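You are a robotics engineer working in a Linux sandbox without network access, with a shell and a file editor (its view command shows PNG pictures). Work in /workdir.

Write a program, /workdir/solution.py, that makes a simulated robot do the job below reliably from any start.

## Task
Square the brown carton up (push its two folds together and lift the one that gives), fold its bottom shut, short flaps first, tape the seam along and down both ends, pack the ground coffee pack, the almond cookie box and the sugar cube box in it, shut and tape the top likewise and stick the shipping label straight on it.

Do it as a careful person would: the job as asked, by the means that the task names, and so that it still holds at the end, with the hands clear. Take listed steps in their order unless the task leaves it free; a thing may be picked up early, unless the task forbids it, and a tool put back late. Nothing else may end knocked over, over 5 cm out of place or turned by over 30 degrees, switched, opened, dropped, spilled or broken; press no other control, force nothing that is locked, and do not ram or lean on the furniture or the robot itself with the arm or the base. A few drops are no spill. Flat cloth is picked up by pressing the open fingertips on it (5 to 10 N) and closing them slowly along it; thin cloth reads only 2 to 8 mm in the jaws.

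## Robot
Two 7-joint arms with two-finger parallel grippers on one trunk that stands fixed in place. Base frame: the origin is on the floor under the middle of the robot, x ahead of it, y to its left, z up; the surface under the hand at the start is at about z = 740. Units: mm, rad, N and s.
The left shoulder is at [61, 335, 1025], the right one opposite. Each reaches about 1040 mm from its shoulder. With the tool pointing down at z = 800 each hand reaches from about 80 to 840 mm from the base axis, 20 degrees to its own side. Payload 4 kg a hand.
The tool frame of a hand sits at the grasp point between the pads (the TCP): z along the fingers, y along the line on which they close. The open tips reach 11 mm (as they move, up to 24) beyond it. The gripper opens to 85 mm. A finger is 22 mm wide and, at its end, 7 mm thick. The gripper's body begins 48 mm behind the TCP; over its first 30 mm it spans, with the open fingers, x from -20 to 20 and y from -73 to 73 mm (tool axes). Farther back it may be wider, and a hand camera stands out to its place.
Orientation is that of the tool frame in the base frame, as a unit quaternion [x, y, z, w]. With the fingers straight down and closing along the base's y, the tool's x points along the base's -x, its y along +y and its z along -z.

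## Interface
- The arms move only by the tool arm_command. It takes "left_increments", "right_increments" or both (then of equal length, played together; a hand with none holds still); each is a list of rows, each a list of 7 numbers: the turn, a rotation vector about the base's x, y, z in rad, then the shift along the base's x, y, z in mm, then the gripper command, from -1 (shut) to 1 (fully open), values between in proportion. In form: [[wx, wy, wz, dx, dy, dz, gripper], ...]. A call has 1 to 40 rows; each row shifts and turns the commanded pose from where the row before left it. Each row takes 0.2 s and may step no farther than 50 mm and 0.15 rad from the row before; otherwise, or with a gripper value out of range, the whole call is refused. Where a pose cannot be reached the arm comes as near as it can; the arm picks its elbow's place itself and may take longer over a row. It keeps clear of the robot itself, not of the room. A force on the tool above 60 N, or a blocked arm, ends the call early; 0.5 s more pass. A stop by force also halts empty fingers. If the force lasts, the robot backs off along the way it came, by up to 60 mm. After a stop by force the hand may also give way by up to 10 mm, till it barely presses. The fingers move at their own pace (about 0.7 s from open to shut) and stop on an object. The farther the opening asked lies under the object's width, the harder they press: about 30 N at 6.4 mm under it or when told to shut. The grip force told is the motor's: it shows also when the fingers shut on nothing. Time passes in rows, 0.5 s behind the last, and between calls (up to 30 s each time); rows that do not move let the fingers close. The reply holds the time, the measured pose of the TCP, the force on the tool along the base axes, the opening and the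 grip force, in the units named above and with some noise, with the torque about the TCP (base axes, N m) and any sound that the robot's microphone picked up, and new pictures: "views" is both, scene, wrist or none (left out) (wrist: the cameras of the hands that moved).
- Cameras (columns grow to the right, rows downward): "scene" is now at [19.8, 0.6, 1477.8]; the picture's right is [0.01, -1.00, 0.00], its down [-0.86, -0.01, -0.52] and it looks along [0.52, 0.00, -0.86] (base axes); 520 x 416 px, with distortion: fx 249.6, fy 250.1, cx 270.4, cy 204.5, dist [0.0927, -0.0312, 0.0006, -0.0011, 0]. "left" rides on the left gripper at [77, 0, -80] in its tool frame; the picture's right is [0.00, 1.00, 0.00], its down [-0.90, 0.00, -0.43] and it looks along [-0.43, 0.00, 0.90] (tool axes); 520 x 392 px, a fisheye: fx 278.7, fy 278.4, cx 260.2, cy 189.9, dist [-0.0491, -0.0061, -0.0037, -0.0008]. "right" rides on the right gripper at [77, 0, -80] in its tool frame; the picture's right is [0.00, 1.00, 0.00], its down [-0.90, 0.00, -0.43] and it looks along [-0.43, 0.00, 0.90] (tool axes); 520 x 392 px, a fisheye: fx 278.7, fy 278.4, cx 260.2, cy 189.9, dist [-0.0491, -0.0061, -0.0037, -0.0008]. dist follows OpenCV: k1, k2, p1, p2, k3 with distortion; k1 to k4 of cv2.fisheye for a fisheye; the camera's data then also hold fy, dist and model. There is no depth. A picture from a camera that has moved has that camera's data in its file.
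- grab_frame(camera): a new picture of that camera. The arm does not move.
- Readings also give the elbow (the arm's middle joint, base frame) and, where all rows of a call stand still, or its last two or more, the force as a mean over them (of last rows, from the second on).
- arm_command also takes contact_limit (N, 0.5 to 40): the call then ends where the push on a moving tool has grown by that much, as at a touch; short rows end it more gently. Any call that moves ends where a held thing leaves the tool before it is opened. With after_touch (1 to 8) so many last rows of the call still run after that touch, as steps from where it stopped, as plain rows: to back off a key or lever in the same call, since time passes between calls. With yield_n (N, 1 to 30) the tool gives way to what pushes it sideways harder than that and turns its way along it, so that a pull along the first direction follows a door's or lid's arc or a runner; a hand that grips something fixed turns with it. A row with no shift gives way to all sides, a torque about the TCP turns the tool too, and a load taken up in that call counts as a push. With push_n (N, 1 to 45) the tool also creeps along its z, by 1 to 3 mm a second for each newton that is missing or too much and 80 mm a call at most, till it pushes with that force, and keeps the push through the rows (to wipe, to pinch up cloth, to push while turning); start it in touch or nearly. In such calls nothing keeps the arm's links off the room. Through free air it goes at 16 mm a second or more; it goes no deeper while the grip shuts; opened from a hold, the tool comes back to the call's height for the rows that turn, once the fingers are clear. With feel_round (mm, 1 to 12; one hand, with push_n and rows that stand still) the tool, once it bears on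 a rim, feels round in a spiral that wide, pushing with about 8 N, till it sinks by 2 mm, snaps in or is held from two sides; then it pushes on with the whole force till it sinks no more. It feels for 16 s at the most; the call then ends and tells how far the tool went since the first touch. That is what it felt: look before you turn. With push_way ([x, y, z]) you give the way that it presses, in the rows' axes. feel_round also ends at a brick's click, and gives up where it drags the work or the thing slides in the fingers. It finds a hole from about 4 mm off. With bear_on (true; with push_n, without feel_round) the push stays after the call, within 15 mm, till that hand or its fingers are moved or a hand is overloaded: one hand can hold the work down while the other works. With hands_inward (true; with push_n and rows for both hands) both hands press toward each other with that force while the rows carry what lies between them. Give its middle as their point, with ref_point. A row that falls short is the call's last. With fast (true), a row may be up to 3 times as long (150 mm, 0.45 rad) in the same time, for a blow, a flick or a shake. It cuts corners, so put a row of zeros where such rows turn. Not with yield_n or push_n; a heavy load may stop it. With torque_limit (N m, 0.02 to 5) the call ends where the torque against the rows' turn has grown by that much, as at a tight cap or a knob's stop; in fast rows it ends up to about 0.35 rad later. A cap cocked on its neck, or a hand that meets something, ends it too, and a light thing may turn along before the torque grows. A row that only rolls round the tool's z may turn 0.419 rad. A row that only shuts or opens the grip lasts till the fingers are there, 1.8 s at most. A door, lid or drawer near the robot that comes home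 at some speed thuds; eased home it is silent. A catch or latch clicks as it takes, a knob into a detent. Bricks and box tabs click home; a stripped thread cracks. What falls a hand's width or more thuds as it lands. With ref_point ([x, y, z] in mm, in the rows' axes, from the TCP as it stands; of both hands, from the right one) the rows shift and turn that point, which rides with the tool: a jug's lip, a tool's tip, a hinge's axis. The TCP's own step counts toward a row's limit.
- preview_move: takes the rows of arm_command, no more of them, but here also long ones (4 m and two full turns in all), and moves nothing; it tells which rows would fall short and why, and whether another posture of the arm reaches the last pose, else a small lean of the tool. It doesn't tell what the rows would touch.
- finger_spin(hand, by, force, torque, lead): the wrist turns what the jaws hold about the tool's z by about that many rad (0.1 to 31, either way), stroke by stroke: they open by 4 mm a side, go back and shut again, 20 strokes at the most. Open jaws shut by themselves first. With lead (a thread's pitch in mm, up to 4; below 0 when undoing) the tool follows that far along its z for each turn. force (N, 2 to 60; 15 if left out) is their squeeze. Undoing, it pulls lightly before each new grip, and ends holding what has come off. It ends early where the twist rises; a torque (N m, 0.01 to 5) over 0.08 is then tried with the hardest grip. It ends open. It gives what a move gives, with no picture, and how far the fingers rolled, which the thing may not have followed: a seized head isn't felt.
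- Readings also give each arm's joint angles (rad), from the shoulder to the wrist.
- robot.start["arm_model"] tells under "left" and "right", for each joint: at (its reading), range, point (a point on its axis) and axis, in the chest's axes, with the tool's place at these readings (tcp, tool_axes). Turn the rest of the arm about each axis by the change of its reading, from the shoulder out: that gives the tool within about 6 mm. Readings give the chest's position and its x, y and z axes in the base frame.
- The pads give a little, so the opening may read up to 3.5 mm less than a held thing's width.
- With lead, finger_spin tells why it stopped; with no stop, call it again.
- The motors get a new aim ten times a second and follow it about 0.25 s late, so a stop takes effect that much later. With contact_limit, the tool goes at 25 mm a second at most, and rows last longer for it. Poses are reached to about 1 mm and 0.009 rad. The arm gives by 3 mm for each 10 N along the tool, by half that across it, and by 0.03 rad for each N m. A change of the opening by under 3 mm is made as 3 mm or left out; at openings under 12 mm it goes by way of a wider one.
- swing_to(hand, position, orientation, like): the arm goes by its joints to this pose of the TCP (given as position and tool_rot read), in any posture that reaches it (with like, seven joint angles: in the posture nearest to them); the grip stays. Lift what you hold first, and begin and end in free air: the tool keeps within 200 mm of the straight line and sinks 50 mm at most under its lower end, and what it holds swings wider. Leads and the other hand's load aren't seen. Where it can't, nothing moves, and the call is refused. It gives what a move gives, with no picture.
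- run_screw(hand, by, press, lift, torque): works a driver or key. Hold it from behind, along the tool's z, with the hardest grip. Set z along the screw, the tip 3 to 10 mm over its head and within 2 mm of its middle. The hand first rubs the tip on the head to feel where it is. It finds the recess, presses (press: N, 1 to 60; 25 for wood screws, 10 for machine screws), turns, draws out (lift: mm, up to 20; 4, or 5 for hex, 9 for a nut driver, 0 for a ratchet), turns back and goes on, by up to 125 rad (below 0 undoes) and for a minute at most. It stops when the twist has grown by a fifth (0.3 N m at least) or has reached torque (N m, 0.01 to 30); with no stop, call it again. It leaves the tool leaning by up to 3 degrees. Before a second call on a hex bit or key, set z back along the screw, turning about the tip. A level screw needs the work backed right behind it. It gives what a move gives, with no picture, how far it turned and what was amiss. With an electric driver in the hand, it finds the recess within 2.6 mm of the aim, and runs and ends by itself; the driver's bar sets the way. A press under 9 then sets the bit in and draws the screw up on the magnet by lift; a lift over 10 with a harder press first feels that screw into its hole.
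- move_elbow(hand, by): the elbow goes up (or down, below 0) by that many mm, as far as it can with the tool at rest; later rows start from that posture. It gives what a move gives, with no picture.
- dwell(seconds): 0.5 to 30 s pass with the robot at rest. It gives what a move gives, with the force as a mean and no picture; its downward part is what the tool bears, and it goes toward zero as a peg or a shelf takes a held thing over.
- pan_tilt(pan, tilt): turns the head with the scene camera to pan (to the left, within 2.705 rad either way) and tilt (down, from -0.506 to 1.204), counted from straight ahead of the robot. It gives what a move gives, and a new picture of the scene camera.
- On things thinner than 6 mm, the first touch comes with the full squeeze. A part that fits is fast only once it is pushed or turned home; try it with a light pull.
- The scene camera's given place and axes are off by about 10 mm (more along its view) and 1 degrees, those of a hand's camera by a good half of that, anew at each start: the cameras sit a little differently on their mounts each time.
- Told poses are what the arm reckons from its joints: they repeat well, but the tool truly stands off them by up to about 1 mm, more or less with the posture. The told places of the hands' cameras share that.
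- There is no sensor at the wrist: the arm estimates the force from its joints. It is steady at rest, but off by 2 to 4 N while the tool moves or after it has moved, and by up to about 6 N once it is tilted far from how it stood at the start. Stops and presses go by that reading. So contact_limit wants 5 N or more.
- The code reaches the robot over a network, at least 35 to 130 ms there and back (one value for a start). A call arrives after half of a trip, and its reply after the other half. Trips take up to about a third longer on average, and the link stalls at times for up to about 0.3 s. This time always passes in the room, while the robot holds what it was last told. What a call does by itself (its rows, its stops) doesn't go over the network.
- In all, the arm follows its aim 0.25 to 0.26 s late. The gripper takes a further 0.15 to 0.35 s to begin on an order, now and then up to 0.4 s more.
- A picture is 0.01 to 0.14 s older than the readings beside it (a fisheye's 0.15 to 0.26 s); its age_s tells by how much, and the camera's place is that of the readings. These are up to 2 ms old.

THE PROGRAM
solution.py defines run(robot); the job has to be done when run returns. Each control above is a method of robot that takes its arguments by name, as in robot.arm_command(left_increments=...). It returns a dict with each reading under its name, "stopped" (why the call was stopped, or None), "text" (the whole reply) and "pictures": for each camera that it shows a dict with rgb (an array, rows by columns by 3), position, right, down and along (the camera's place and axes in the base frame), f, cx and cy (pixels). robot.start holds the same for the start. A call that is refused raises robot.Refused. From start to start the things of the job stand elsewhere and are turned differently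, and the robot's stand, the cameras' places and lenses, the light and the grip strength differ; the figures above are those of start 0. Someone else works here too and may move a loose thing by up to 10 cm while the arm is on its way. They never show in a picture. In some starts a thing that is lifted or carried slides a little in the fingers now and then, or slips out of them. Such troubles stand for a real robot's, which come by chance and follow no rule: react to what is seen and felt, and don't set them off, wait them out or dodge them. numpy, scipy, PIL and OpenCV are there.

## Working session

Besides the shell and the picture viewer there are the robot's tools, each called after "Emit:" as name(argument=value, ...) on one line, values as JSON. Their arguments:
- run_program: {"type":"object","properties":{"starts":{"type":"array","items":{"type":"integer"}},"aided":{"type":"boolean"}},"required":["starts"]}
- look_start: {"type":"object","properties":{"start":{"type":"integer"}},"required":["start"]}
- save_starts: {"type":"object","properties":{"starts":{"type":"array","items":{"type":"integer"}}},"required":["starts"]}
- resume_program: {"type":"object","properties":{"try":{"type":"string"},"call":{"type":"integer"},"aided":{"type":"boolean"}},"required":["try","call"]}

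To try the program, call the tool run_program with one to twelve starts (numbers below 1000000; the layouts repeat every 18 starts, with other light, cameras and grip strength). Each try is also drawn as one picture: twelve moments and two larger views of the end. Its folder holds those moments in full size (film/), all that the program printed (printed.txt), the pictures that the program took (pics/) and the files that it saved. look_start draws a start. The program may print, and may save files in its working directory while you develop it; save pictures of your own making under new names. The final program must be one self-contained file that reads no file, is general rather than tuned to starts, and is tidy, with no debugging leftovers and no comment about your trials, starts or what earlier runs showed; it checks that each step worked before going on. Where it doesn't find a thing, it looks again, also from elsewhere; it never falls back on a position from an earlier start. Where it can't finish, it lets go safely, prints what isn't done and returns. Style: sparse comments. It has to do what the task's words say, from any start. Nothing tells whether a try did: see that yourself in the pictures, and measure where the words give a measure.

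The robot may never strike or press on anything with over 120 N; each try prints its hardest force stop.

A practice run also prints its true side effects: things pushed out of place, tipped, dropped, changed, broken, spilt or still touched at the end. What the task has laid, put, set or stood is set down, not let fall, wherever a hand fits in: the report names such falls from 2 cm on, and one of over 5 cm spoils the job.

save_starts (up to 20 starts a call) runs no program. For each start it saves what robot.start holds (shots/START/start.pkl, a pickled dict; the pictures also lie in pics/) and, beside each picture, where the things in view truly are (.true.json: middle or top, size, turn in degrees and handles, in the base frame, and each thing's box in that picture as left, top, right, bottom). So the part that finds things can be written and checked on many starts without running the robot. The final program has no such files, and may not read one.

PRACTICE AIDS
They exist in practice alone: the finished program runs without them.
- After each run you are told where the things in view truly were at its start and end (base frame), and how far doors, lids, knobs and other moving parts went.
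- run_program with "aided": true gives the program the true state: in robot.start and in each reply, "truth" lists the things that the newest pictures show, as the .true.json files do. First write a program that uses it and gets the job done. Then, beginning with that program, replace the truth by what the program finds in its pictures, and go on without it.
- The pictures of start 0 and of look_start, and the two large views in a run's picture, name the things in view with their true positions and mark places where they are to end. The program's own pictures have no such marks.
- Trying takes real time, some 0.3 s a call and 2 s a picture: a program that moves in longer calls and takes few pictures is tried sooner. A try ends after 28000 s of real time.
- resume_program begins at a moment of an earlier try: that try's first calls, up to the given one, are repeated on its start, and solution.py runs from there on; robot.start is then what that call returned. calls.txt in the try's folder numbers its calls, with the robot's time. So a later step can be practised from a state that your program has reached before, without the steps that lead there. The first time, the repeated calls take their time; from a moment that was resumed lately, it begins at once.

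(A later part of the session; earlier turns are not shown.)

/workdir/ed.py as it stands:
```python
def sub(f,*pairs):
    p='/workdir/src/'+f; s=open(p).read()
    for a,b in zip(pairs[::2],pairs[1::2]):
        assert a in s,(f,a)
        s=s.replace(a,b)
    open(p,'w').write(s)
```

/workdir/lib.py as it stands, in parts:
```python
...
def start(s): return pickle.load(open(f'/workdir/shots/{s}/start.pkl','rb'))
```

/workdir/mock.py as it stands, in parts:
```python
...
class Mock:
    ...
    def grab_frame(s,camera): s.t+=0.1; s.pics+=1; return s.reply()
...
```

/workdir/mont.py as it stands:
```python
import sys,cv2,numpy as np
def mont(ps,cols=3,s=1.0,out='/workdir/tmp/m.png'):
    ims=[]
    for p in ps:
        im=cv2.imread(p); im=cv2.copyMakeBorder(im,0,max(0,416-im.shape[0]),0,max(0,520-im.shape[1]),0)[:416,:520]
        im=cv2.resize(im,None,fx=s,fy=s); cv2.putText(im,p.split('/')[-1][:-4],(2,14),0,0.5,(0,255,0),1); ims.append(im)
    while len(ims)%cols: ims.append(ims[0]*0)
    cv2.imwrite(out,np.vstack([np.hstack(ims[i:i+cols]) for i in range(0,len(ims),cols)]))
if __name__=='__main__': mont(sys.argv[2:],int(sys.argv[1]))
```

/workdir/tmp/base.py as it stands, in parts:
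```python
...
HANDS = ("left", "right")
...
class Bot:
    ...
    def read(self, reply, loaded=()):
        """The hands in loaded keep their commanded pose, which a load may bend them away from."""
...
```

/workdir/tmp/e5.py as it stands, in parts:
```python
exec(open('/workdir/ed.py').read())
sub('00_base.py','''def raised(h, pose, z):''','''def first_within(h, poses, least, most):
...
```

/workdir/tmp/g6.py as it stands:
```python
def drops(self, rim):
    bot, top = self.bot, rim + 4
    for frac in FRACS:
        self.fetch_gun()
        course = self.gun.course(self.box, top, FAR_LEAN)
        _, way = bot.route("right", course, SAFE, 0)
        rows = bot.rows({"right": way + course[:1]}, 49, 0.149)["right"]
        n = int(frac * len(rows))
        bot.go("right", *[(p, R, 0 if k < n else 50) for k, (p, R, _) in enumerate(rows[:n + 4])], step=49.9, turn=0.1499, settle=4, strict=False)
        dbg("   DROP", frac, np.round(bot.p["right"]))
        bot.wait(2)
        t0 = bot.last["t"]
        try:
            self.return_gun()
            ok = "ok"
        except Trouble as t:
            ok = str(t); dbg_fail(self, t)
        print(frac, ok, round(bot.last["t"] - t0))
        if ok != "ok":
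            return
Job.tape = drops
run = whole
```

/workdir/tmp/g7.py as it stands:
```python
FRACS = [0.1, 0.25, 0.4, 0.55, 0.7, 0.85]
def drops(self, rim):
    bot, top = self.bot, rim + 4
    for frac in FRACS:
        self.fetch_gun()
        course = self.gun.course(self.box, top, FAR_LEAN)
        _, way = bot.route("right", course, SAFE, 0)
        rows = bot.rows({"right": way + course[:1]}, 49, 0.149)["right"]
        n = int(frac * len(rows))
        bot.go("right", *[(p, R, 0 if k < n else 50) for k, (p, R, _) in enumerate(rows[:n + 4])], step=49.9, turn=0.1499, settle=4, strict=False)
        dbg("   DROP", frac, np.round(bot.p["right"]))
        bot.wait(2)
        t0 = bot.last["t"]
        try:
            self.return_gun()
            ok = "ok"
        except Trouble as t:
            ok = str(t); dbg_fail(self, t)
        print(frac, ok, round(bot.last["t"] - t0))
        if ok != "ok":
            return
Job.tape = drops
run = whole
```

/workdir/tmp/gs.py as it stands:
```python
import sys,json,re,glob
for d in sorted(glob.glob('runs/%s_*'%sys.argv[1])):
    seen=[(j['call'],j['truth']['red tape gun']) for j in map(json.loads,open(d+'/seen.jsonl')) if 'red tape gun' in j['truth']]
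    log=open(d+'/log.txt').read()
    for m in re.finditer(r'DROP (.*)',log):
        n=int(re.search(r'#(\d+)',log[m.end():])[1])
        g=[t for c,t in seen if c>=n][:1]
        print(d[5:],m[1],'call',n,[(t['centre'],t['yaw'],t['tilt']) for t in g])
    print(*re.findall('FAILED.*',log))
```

Emit:
resume_program(try="073_start230", call=105, aided=true)

```text
start 230: the program crashed; ended at 217 s after 0 calls; force stops 0; side effects: coffee carton back bottom is still touched; coffee carton front bottom is still touched; picture: runs/074_start230/film.png
truly, at the start (base frame, mm): brown carton middle [429.0, -135.0, 742.0], turned -72.0 degrees; ground coffee pack middle [381.0, 84.0, 760.0], turned 1.0 degrees; brown carton inside top [387.0, -149.0, 813.0], turned -72.0 degrees; almond cookie box middle [442.0, 238.0, 759.0], turned -100.0 degrees; sugar cube box middle [512.0, 117.0, 755.0], turned 173.0 degrees; shipping label middle [668.0, 101.0, 815.0], turned -93.0 degrees; brown carton back top flap middle [555.0, -241.0, 751.0], turned to 0.0 degrees (shut 90.0, open 0.0); brown carton back wall middle [473.0, -268.0, 751.0], turned to 178.0 degrees (shut 90.0, open 0.0); brown carton front top flap middle [511.0, -108.0, 742.0], turned to 0.0 degrees (shut 90.0, open 0.0); brown carton left top flap middle [498.0, -81.0, 748.0], turned to 0.0 degrees (shut 90.0, open 0.0); brown carton left wall middle [420.0, -107.0, 748.0], turned to 2.0 degrees (shut 90.0, open 0.0); brown carton back bottom flap middle [391.0, -295.0, 751.0], turned to 0.0 degrees (shut 90.0, open 0.0); brown carton front bottom flap middle [347.0, -162.0, 742.0], turned to 0.0 degrees (shut 90.0, open 0.0); brown carton left bottom flap middle [341.0, -133.0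, 748.0], turned to 0.0 degrees (shut 90.0, open 0.0); label feeder middle [698.0, 99.0, 777.0], turned -93.0 degrees; red tape gun middle [515.0, -456.0, 769.0], turned 1.0 degrees
truly, at the end (base frame, mm): brown carton middle [473.0, -139.0, 861.0], turned -164.0 degrees; ground coffee pack middle [381.0, 84.0, 760.0], turned 1.0 degrees; brown carton inside top [492.0, -208.0, 906.0], turned -164.0 degrees; almond cookie box middle [442.0, 238.0, 759.0], turned -100.0 degrees; sugar cube box middle [512.0, 117.0, 755.0], turned 173.0 degrees; shipping label middle [668.0, 101.0, 815.0], turned -93.0 degrees; brown carton right bottom flap middle [426.0, -229.0, 908.0], turned to 89.8 degrees (shut 90.0, open 0.0); brown carton back bottom flap middle [496.0, -245.0, 912.0], turned to 90.2 degrees (shut 90.0, open 0.0); brown carton front bottom flap middle [482.0, -174.0, 912.0], turned to 90.2 degrees (shut 90.0, open 0.0); brown carton right wall middle [391.0, -237.0, 861.0], turned to 87.3 degrees (shut 90.0, open 0.0); brown carton back wall middle [506.0, -279.0, 861.0], turned to 92.7 degrees (shut 90.0, open 0.0); brown carton left bottom flap middle [552.0, -190.0, 908.0], turned to 89.8 degrees (shut 90.0, open 0.0); brown carton right top flap middle [391.0, -237.0, 779.0], turned to 0.1 degrees (shut 90.0, open 0.0); brown carton left wall middle [587.0, -182.0, 861.0], turned to 87.3 degrees (shut 90.0, open 0.0); brown carton back top flap middle [506.0, -279.0, 775.0], turned to 0.9 degrees (shut 90.0, open 0.0); brown carton front top flap middle [473.0, -140.0, 775.0], turned to 0.7 degrees (shut 90.0, open 0.0)
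truly, parts that move: brown carton back top flap turns from 90 (shut) to 0 (open) degrees: 0 at the start, -0.7 to 2.6 on the way, 0.9 at the end; brown carton back wall turns from 90 (shut) to 0 (open) degrees: 178 at the start, 51.1 to 178 on the way, 92.7 at the end; brown carton front top flap turns from 90 (shut) to 0 (open) degrees: 0 at the start, -0.4 to 1.9 on the way, 0.7 at the end; brown carton left top flap turns from 90 (shut) to 0 (open) degrees: 0 at the start, 0 to 0 on the way, 0 at the end; brown carton left wall turns from 90 (shut) to 0 (open) degrees: 2 at the start, 2 to 128.9 on the way, 87.3 at the end; brown carton back bottom flap turns from 90 (shut) to 0 (open) degrees: 0 at the start, -47.7 to 90.2 on the way, 90.2 at the end; brown carton front bottom flap turns from 90 (shut) to 0 (open) degrees: 0 at the start, -32 to 90.6 on the way, 90.2 at the end; brown carton left bottom flap turns from 90 (shut) to 0 (open) degrees: 0 at the start, 0 to 110 on the way, 89.8 at the end
Traceback (most recent call last):
  File "solution.py", line 2273, in run
    robot = dbg_robot(robot)
  File "solution.py", line 180, in dbg_robot
    pic = robot.start["pictures"]["scene"]
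          ~~~~~~~~~~~~~~~~~~~~~~~^^^^^^^^^
KeyError: 'scene'
```

```bash
cd /workdir; python3 tmp/gs.py 074; grep -v "^        q" runs/073_start200/log.txt | sed 's/|l [^|]*//' | cut -c1-200 | grep -A14 DROP
```

```text
   DROP at 2
#123 far_end:2303 t=260 |r 570,-97,1056 F-2,-0,-2 w61 heard=thud
   T gun dropped c=421,-88,861 yaw=-154.0 tilt=90 bb=90 bw=92 fb=90 ft=-1 lb=90 lt=1 lw=88 rb=90 rt=0 rw=88
FAILED test drop | tape:2053 lay_strip:2033 far_end:2305
   T failed c=421,-88,861 yaw=-154.0 tilt=90 bb=90 bw=92 fb=90 ft=-1 lb=90 lt=1 lw=88 rb=90 rt=0 rw=88
   T failed c=421,-88,861 yaw=-154.0 tilt=90 bb=90 bw=92 fb=90 ft=-1 lb=90 lt=1 lw=88 rb=90 rt=0 rw=88
   T failed c=421,-88,861 yaw=-154.0 tilt=90 bb=90 bw=92 fb=90 ft=-1 lb=90 lt=1 lw=88 rb=90 rt=0 rw=88
#128 lower_gun:1922 t=263 |r 442,-185,1061 F6,-1,-2 w0 STOP row 8 (right hand): the arm was blocked (hand on the other arm); the commanded pose is now the measured one
FAILED a hand ran into something | run:2279 <lambda>:2267 tape:2059 return_gun:1950 lower_gun:1922 travel:597 play:525
   T failed c=410,-96,870 yaw=-156.0 tilt=90 bb=82 bw=92 fb=84 ft=-1 lb=90 lt=1 lw=88 rb=89 rt=0 rw=88
   T failed c=410,-96,870 yaw=-156.0 tilt=90 bb=81 bw=92 fb=84 ft=-2 lb=90 lt=1 lw=88 rb=89 rt=0 rw=88
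   T failed c=411,-96,869 yaw=-156.0 tilt=90 bb=81 bt=2 bw=92 fb=84 ft=-1 lb=89 lw=88 rb=89 rt=0 rw=88
#132 let_go:2260 t=264 |r 439,-188,1062 F2,-2,2 w0
#133 let_go:2260 t=265 |r 438,-187,1089 F1,0,-4 w0
   posture left 0.06 -> 0.33 [-1.01  0.61 -1.5   1.55  0.61  1.55 -0.5 ]
```

```bash
cd /workdir; python3 - <<'E'
exec(open('/workdir/ed.py').read())
sub('05_dbg.py','''    pic = robot.start["pictures"]["scene"]
''','''    for cam in ("scene", *HANDS):
        if cam not in robot.start.setdefault("pictures", {}):
            robot.start["pictures"][cam] = robot.grab_frame(camera=cam)["pictures"][cam]
    pic = robot.start["pictures"]["scene"]
''')
E
sed -i 's/        bot.wait(2)/        bot.wait(2); self.gun = None; bot.jaws("right", 0)/' tmp/g6.py; (echo "FRACS = [0.1, 0.25, 0.4, 0.55, 0.7, 0.85]"; cat tmp/g6.py) > tmp/g7.py; python3 exp.py tmp/g7.py resume=073_start230:4 until=5
```

```text
resume at call 105
2291 lines
```

Emit:
resume_program(try="073_start230", call=105, aided=true)

```text
start 230: the program ran to its end; ended at 319 s after 55 calls; force stops 0; side effects: gp gun is still touched; picture: runs/075_start230/film.png
truly, at the start (base frame, mm): brown carton middle [429.0, -135.0, 742.0], turned -72.0 degrees; ground coffee pack middle [381.0, 84.0, 760.0], turned 1.0 degrees; brown carton inside top [387.0, -149.0, 813.0], turned -72.0 degrees; almond cookie box middle [442.0, 238.0, 759.0], turned -100.0 degrees; sugar cube box middle [512.0, 117.0, 755.0], turned 173.0 degrees; shipping label middle [668.0, 101.0, 815.0], turned -93.0 degrees; brown carton back top flap middle [555.0, -241.0, 751.0], turned to 0.0 degrees (shut 90.0, open 0.0); brown carton back wall middle [473.0, -268.0, 751.0], turned to 178.0 degrees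 (shut 90.0, open 0.0); brown carton front top flap middle [511.0, -108.0, 742.0], turned to 0.0 degrees (shut 90.0, open 0.0); brown carton left top flap middle [498.0, -81.0, 748.0], turned to 0.0 degrees (shut 90.0, open 0.0); brown carton left wall middle [420.0, -107.0, 748.0], turned to 2.0 degrees (shut 90.0, open 0.0); brown carton back bottom flap middle [391.0, -295.0, 751.0], turned to 0.0 degrees (shut 90.0, open 0.0); brown carton front bottom flap middle [347.0, -162.0, 742.0], turned to 0.0 degrees (shut 90.0, open 0.0); brown carton left bottom flap middle [341.0, -133.0, 748.0], turned to 0.0 degrees (shut 90.0, open 0.0); label feeder middle [698.0, 99.0, 777.0], turned -93.0 degrees; red tape gun middle [515.0, -456.0, 769.0], turned 1.0 degrees
truly, at the end (base frame, mm): brown carton middle [482.0, -87.0, 861.0], turned 178.0 degrees; ground coffee pack middle [381.0, 84.0, 760.0], turned 1.0 degrees; brown carton inside top [479.0, -159.0, 906.0], turned 178.0 degrees; almond cookie box middle [442.0, 238.0, 759.0], turned -100.0 degrees; sugar cube box middle [512.0, 117.0, 755.0], turned 173.0 degrees; shipping label middle [668.0, 101.0, 815.0], turned -93.0 degrees; red tape gun middle [244.0, -245.0, 767.0], turned -26.0 degrees; brown carton right wall middle [377.0, -156.0, 861.0], turned to 89.2 degrees (shut 90.0, open 0.0); brown carton right top flap middle [377.0, -155.0, 779.0], turned to 0.1 degrees (shut 90.0, open 0.0); brown carton right bottom flap middle [412.0, -157.0, 910.0], turned to 87.5 degrees (shut 90.0, open 0.0); brown carton back wall middle [475.0, -231.0, 861.0], turned to 90.8 degrees (shut 90.0, open 0.0); brown carton back bottom flap middle [476.0, -203.0, 934.0], turned to 52.3 degrees (shut 90.0, open 0.0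); brown carton back top flap middle [475.0, -231.0, 775.0], turned to -0.6 degrees (shut 90.0, open 0.0); brown carton front bottom flap middle [481.0, -115.0, 934.0], turned to 52.0 degrees (shut 90.0, open 0.0); brown carton front top flap middle [482.0, -88.0, 775.0], turned to 1.6 degrees (shut 90.0, open 0.0); brown carton left bottom flap middle [545.0, -161.0, 910.0], turned to 87.4 degrees (shut 90.0, open 0.0)
truly, parts that move: brown carton back top flap turns from 90 (shut) to 0 (open) degrees: 0 at the start, -0.6 to 1.2 on the way, -0.6 at the end; brown carton back wall turns from 90 (shut) to 0 (open) degrees: 178 at the start, 90.8 to 178 on the way, 90.8 at the end; brown carton front top flap turns from 90 (shut) to 0 (open) degrees: 0 at the start, 0 to 1.8 on the way, 1.6 at the end; brown carton left top flap turns from 90 (shut) to 0 (open) degrees: 0 at the start, 0 to 0 on the way, 0 at the end; brown carton left wall turns from 90 (shut) to 0 (open) degrees: 2 at the start, 2 to 89.2 on the way, 89.2 at the end; brown carton back bottom flap turns from 90 (shut) to 0 (open) degrees: 0 at the start, 0 to 90.3 on the way, 52.3 at the end; brown carton front bottom flap turns from 90 (shut) to 0 (open) degrees: 0 at the start, 0 to 90.3 on the way, 52 at the end; brown carton left bottom flap turns from 90 (shut) to 0 (open) degrees: 0 at the start, 0 to 90 on the way, 87.4 at the end
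0.1 ok 37
0.25 a pose is out of reach 23
```

```bash
cd /workdir; python3 tmp/gs.py 075
```

```text
075_start230 0.1 [ 441. -438. 1052.] call 115 [([549.0, -486.0, 1100.0], 13.0, 45)]
075_start230 0.25 [ 393. -382. 1087.] call 142 [([244.0, -244.0, 767.0], -26.0, 176)]
FAILED a pose is out of reach | drops:2309 return_gun:1966 move_gun:1936 go:535 play:530
```

```bash
cd /workdir; grep -A60 "DROP 0.25" runs/075_start230/log.txt | sed 's/|l [^|]*//; s/q [^|]*|/q/' | cut -c1-190 | grep -v "q -0\.[0-9]* *E\|T failed\|mount" | head -34; python3 mont.py 2 runs/075_start230/film/11*.png $(ls runs/075_start230/pics/*right.png | tail -1)
```

```text
   DROP 0.25 [ 393. -382. 1087.]
#142 drops:2306 t=296 |r 393,-382,1087 F2,-1,1 w0
        q -1.08,0.74,-1.25,1.34,0.09,1.81,-0.46 e184,-580,1340 g36
   found tape gun 641 -487 -30.0 q 0.00 ERR 463.2 -44.0 -4.0
   found upturned gun 381 -464 107.3 q -0.40 
#144 peer:1576 t=300 |r 516,-456,1051 F0,0,1 w85
        q -0.90,0.67,-1.23,1.31,0.63,1.57,-0.24 e213,-538,1357 g0
   found tape gun 268 -299 54.1 q 0.81 ERR 45.4 -39.0 80.1
   found upturned gun 655 -498 122.6 q -0.94 
#146 peer:1576 t=304 |r 268,-298,1049 F-0,-0,0 w85
        q -1.71,0.40,-2.24,2.02,0.32,1.39,-0.64 e22,-486,1414 g0
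   found upturned gun 262 -212 -25.9 q 0.89 
#148 guesses:1562 t=307 |r 450,-500,1060 F-1,1,1 w85
        q -1.19,0.64,-1.41,1.45,0.63,1.57,-0.18 e142,-563,1366 g0
#151 peer:1576 t=313 |r 259,-209,1050 F-0,1,1 w85
        q -1.51,0.26,-2.25,1.98,0.21,1.33,-0.81 e51,-435,1433 g0
   found upturned gun 262 -212 -26.6 q 0.90 
   posture right -1.00 -> -1.00 None
#153 move_gun:1935 t=317 |r 201,-200,920 F-1,0,1 w55
        q -1.65,0.10,-2.35,2.39,0.09,0.82,-1.23 e41,-364,1444 g0
#154 move_gun:1936 t=319 |r 202,-200,853 F-0,-1,0 w55
        q -1.42,-0.30,-1.84,2.53,-0.53,0.59,-0.44 e27,-204,1425 g0
   SHORT right hand : row 3 (row 3: joint 4 at its end (1 is at the shoulder); short by 34.0 mm and 0.0 rad)
FAILED a pose is out of reach | drops:2309 return_gun:1966 move_gun:1936 go:535 play:530
== 5 turning the carton over  call 157 t=319 box 488 -211 16.0
== 6 opening the top  call 157 t=319 box 488 -211 16.0
== 7 packing  call 157 t=319 box 488 -211 16.0
== 8 folding the top  call 157 t=319 box 488 -211 16.0
== 9 taping the top  call 157 t=319 box 488 -211 16.0
== 10 labelling  call 157 t=319 box 488 -211 16.0
== 11 end  call 157 t=319 box 488 -211 16.0
   T end c=482,-87,861 yaw=178.0 tilt=90 bb=52 bt=-1 bw=91 fb=52 ft=2 lb=87 rb=88 rt=0 rw=89
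```

View /workdir/tmp/m.png

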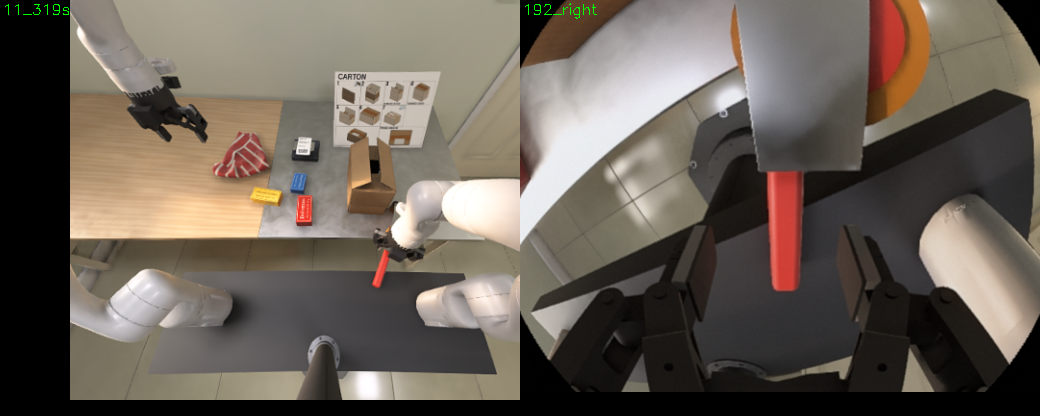

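```bash
cd /workdir && ls src && wc -l src/* && cat src/50_paths.py
```

```text
00_base.py
05_dbg.py
10_arm.py
20_bot.py
30_shapes.py
40_cam.py
42_looks.py
44_eyes.py
45_truth.py
50_paths.py
60_plan.py
70_job.py
   149 src/00_base.py
   216 src/05_dbg.py
    85 src/10_arm.py
   159 src/20_bot.py
    65 src/30_shapes.py
   153 src/40_cam.py
   151 src/42_looks.py
   142 src/44_eyes.py
    61 src/45_truth.py
   233 src/50_paths.py
   163 src/60_plan.py
   752 src/70_job.py
  2329 total


STAND_HOLD, FLIP_HOLD = ((52, 0), 35, 1), ((0, 18), 45, 2)
MIDDLE = {0: 55, 90: 104, 180: 121}
RIM_UP, RIM_DOWN, FLOOR, SHOVE, SPLAY = 106, 172, 8, 165, 60


def press_pose(h, flat, turn, z):
    """Shut fingertips over the flat carton, the two hands side by side on a line turned against its length."""
    line = flat.moved(70, 0, turn)
    point = line.at(-90 * SIDE[h], 0, z)
    return touching(within_reach(h, point * (1, 1, 0) + Z * 860, tool(-Z, line.e2)), point, -Z, 0)


def lifter_axes(flat, angle):
    return rot(flat.e2, -np.interp(angle, (40, 85), (0, 20))) @ tool(-Z, flat.e1)


def lifter_pose(flat, angle, reach=193, back=0):
    """The left fingertips at the rim of the front wall, which stands at that angle on its hinge."""
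    return tips_at(lifter_axes(flat, angle), flat.at(100 - back - reach * cosd(angle), 0, 3.2 + reach * sind(angle)), 50, 11)


def blocker_pose(flat, lean, gap, back=0):
    """The right fingertips behind the right fold; at the least lean their edge is level with its crease."""
    R = tool(-Z * cosd(lean) - flat.e1 * sind(lean), -flat.e1)
    return tips_at(R, flat.at(240 - back + gap, 0, 2.3 + 22 * sind(lean)), 50, 11)


def opening_paths(flat):
    """Both hands from the folds to where the front wall stands upright; the carton slides to the left meanwhile."""
    left, right = [], []
    for a in (0, 3, 6, 10, *range(15, 90, 5), 89):
        k = np.clip((a - 25) / 55, 0, 1)
        left.append(lifter_pose(flat, a, np.interp(a, (70, 89), (193, 195.5)), SHOVE * k))
        right.append(blocker_pose(flat, 17 + 29 * k, -5 + 7 * k, SHOVE * k))
    for a, gap in ((94, 6), (99, 14), (103, 26), (105, 45)):
        left.append(lifter_pose(flat, a, 195.5 + (a - 89) * 0.3, SHOVE))
        right.append(blocker_pose(flat, 46, gap, SHOVE))
    right += [shifted(right[-1], flat.e1 * a + Z * z) for a, z in ((35, 30), (75, 130), (85, 225))]
    return {"left": left + left[-1:] * 3, "right": right}


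def bending_pose(flat, angle, lift=0):
    """The right fingertips on the top wall of the tube, close to its left fold."""
    along = np.interp(angle, (105, 114, 122, 129), (121, 128, 128, 120)) - SHOVE - 200 * cosd(angle)
    return tips_at(tool(-Z - flat.e1 * 1.6, -flat.e1), flat.at(along, 0, 6.5 + lift + 200 * sind(angle)), 50, -11)


def clamp_pose(h, box, z, roll, gap, hold, most, firm):
    """A hand flat on a long wall. The carton's middle is z over the table; roll is 0 upright, 90 lying, 180 bottom up.
    hold is the hands' place across the carton and towards its top, most how steeply they come down on it when it stands."""
    inward, up, slope = -SIDE[h] * box.e2, Z * cosd(roll) + box.e1 * sind(roll), most * cosd(roll)
    grip = box.at(0, 0, z) + np.cross(up, box.e2) * hold[0] + up * hold[1]
    edge = math.copysign(11, slope)
    gap *= max(firm, 1 + 3 * sind(slope)**2) if gap < 0 else 1
    return tips_at(tool(inward * cosd(slope) - up * sind(slope), up), grip + up * edge - inward * (74 + gap), 60, edge)


def standing_path(h, tube, roll, spot, gap):
    path = [clamp_pose(h, tube, z, roll, gap, *STAND_HOLD) for z in (MIDDLE[roll], 210)]
    return path + [clamp_pose(h, tube.toward(spot, k * k), 210, roll + (180 - roll) * k, gap, *STAND_HOLD) for k in np.linspace(0, 1, 13)[1:]]


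def flipping_path(h, box, roll, spot, gap):
    """The carton is turned over in the air before the robot, where both wrists have room."""
    air = Place(450, -130, 3)
    path = [clamp_pose(h, box, z, roll, gap, *FLIP_HOLD) for z in (MIDDLE[roll], 215)]
    for k in np.linspace(0, 1, 25)[1:]:
        there = min(1, 3.5 * k, 3.5 * (1 - k))
        path.append(clamp_pose(h, (box if k < 0.5 else spot).toward(air, there), 215 + 30 * there, roll - roll * k, gap, *FLIP_HOLD))
    return path


def moving_path(h, box, spot, gap):
    return [clamp_pose(h, box.toward(spot, k), MIDDLE[0] + lift, 0, gap, *FLIP_HOLD) for k, lift in ((0, 0), (0, 12), (0.5, 12))]


class Flap:
    """A hand's poses on a flap that it bends by some angle from upright, away from out. The hand leans to its own side."""

    def __init__(self, h, box, hinge, out, opening, reaches, leans):
        self.side, self.across, self.hinge, self.out, self.opening, self.reaches, self.leans = SIDE[h], box.e2, hinge, out, opening, reaches, leans

    def pose(self, angle, lift=0):
        R = tool(-Z - self.across * self.side * np.interp(angle, (-45, 15), self.leans), -self.across)
        n, along = -Z * sind(angle) - self.out * cosd(angle), Z * cosd(angle) - self.out * sind(angle)
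        return touching(R, self.hinge + along * np.interp(angle, (-10, 40), self.reaches) - n * (4 + lift), n, self.opening)

    def approach(self, splay):
        """The way to the outer face of a flap that stands out by up to splay."""
        pose = self.pose(-splay, 18 - splay / 6)
        return [shifted(pose, self.out * splay * 0.45 + Z * 70), shifted(pose, self.out * splay * 0.45), pose]


def short_flaps(box, rim):
    return {h: Flap(h, box, box.at(-100 * s, -8 * s, rim - 4), -box.e1 * s, 0, (46, 46), (0.38, 0.38)) for h, s in SIDE.items()}


def long_flaps(box, rim):
    return {h: Flap(h, box, box.at(0, 70 * s, rim), box.e2 * s, 60, (62, 44), (0.75, 1.2)) for h, s in SIDE.items()}


def spread_flaps(box, rim):
    return {h: Flap(h, box, box.at(0, 74 * s, rim), -box.e2 * s, 30, (48, 48), (0.4, 0.4)) for h, s in SIDE.items()}


def holding_pose(box, rim, lift):
    """The open right hand along the carton, one finger on each short flap."""
    return tips_at(tool(-Z, -box.e2), box.at(0, -38, rim - 24 + lift), 85)


def span_pose(box, rim):
    """The open left hand across the seam, one finger on each long flap."""
    leaned = [tool(box.e1 * slope - Z, -box.e1) for slope in np.linspace(0, 0.25, 6)]
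    return first_within("left", [touching(R, box.at(-50, 0, rim + 4), -Z, 85) for R in leaned], 0, 712)


def span_approach(box, rim):
    span = span_pose(box, rim)
    return [reaching("left", (span[0] + Z * 85 + box.e2 * 40, tool(-Z, -box.e1 - box.e2), 85)), reaching("left", shifted(span, Z * 55))]


def side_pose(box, rim):
    """The left hand on the left rim of the shut carton, clear of the seam."""
    return tips_at(tool(-Z - box.e2 * 0.9, -box.e2), box.at(0, 60, rim + 11), 85)


ROLLER, ROLLER_END, TAIL = vec(141, -50, 0), 113.5, 46
GUN_GRIP, FAR_LEAN, NEAR_LEAN = vec(-43, -17, 1), -12, -56


class Gun:
    """The tape gun as the right hand holds it: the TCP's place and axes in the gun's frame."""

    def __init__(self, p=GUN_GRIP, droop=0):
        self.p, self.droop, self.R = p, droop, rot(Y, -droop) @ FORWARD

    def pose(self, box, a, z, lean, b=0):
        """The hand's pose with the roller at that place of the carton; lean 0 is nose down, below 0 nose ahead."""
        nose, back = -Z * cosd(lean) - box.e1 * sind(lean), box.e1 * cosd(lean) - Z * sind(lean)
        A = np.column_stack([nose, back, np.cross(nose, back)])
        return box.at(a, b, z) + A @ (self.p - ROLLER), A @ self.R, 0

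    def slewed(self, pose):
        """The pose, turned about the roller by the few degrees that may be needed to keep the wrist off the shoulder."""
        roller = self.roller(*pose[:2])
        turns = [rot(Z, a) for a in np.linspace(0, 5, 21)]
        return first_within("right", [(roller + turn @ (pose[0] - roller), turn @ pose[1], 0) for turn in turns], 250, math.inf)

    def roller(self, p, R):
        return p + R @ self.R.T @ (ROLLER - self.p)

    def course(self, box, top, lean):
        """The outline of the whole run, from beside the far wall to the cut."""
        marks = ((135, top + 70, -25, -100), (140, top + 20, -25), (140, top - TAIL, lean), (112, top - TAIL, lean), (112, top + 8, lean),
                 (0, top + 8, lean), (-117, top, NEAR_LEAN), (-110, top - TAIL, NEAR_LEAN), (-110, top - TAIL, -38), (-135, top - TAIL, -38), (-135, top - 30, -30, -120))
        return [self.pose(box, *m) for m in marks]


def handle_pose(gun, along, z, turn):
    """The right hand, rolled by turn, on the line of the gun's handle; it leans no more than it must."""
    point, R = gun.at(along, -17, 30 + z), rot(Z, turn) @ gun.R @ FORWARD
    return first_within("right", [(point, rot(np.cross(point - SHOULDER["right"], Z), a) @ R, 18) for a in range(0, 51, 2)], 0, 712)


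def hanging_path(gun, along, turn, hang):
    """The hand on the gun's handle, from where the gun lies flat till its nose, which stays, is that steeply below."""
    return [handle_pose(gun, 154 - (154 - along) * cosd(a), (154 - along) * sind(a), turn) for a in np.linspace(0, hang, 8)]


def ferrying_path(gun, goal, turn):
    """The ways up and down on which the gun is carried high over the carton; its nose may hang."""
    def way(place):
        return hanging_path(place, -60, turn, 52) + [handle_pose(place, 22, z, turn) for z in (240, 310, 380)]
    return way(gun), way(goal)[::-1]


def somersault_path(gun, goal):
    """The ways up and down on which the gun, held at its handle's end, hangs, is swung past the plumb line and lands on its other side."""
    def top(along, pitch):
        return goal.at(along, -17, 345), rot(goal.e2, -pitch) @ goal.R @ FORWARD, 18
    down = [(p, rot(goal.e2, -50 * k / 7) @ goal.R @ FORWARD, 18) for k, (p, _, _) in enumerate(hanging_path(goal, -128, 0, 75))]
    return hanging_path(gun, -128, 180, 70) + [top(-100, -20)], [top(-30, 50), top(90, 50), *down[::-1]]


def label_poses(label, goal, top):
    """The left hand, its fingers dipping a little, beside the label's free end, on it, and holding it just over the goal."""
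    d = rot(Z, -72) @ X
    R, corner = tool(d, np.cross(Z, d)), -39 * X - 12 * d
    on = tips_at(label.R @ R @ rot(X, 8), label.put(corner + Z * 75), 30)
    return shifted(on, label.R @ d * -44), on, tips_at(goal.R @ R @ rot(X, 15), goal.put(corner + Z * (top + 10)), 0)


def dipped(pose, lift, angle):
    """A level hand's pose, lifted and with its fingers turned down."""
    return pose[0] + Z * lift, pose[1] @ rot(X, angle), pose[2]


def label_path(label, box):
    beside, on, lay = label_poses(label, box.moved(0, 38), RIM_UP + 4)
    return [dipped(beside, 145, 27), dipped(beside, 50, 6), beside, on, dipped(on, 125, 27), dipped(lay, 80, 20), lay, shifted(lay, -box.e1 * 40)]


def overlook_pose(box, top):
    """The right hand with its camera straight over the carton."""
    R = tool(-Z + box.e1 * 0.2, box.e1)
    return box.at(25, 0, top + 235) - R @ LENS, R, 85


def peering_pose(h, point, height):
    """A hand at that height that points at a thing, leaning away from its shoulder as far as it must."""
    way = unit((point - SHOULDER[h]) * (1, 1, 0))
    return first_within(h, [(point + (Z - way * slope) * (height - point[2]), tool(way * slope - Z, X), 85) for slope in np.linspace(0, 1.2, 13)], 0, 690)


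def grasp_pose(place, size, lift=0):
    """A hand on one of the goods, leaning so that its camera and its back stand out equally far."""
    R = tool(-Z + place.e1 * 0.17, place.e1)
    return (*tips_at(R, place.at(3, 0, size[2] - 22 + lift), size[1])[:2], size[1] + 18)


def drag_pose(R, place, size, lift):
    """Shut fingertips over one of the goods; all but the last bit of their way down runs along the fingers."""
    return touching(R, place.at(0, 0, size[2] + lift) + R[:, 2] * (1, 1, 0) / R[2, 2] * np.clip(lift - 15, 0, 100), -Z, 0)


def stow_pose(box, size, along, level):
    """A hand with one of the goods in the carton, leaning away from the nearer end."""
    place = box.moved(along, 0, -90)
    p, R, opening = grasp_pose(place, size)
    lean, middle = rot(box.e2, -along / 3), place.at(0, 0, size[2] / 2)
    return middle + lean @ (p - middle) + Z * (level + size[1] / 2 * sind(abs(along) / 3)), lean @ R, opening
```

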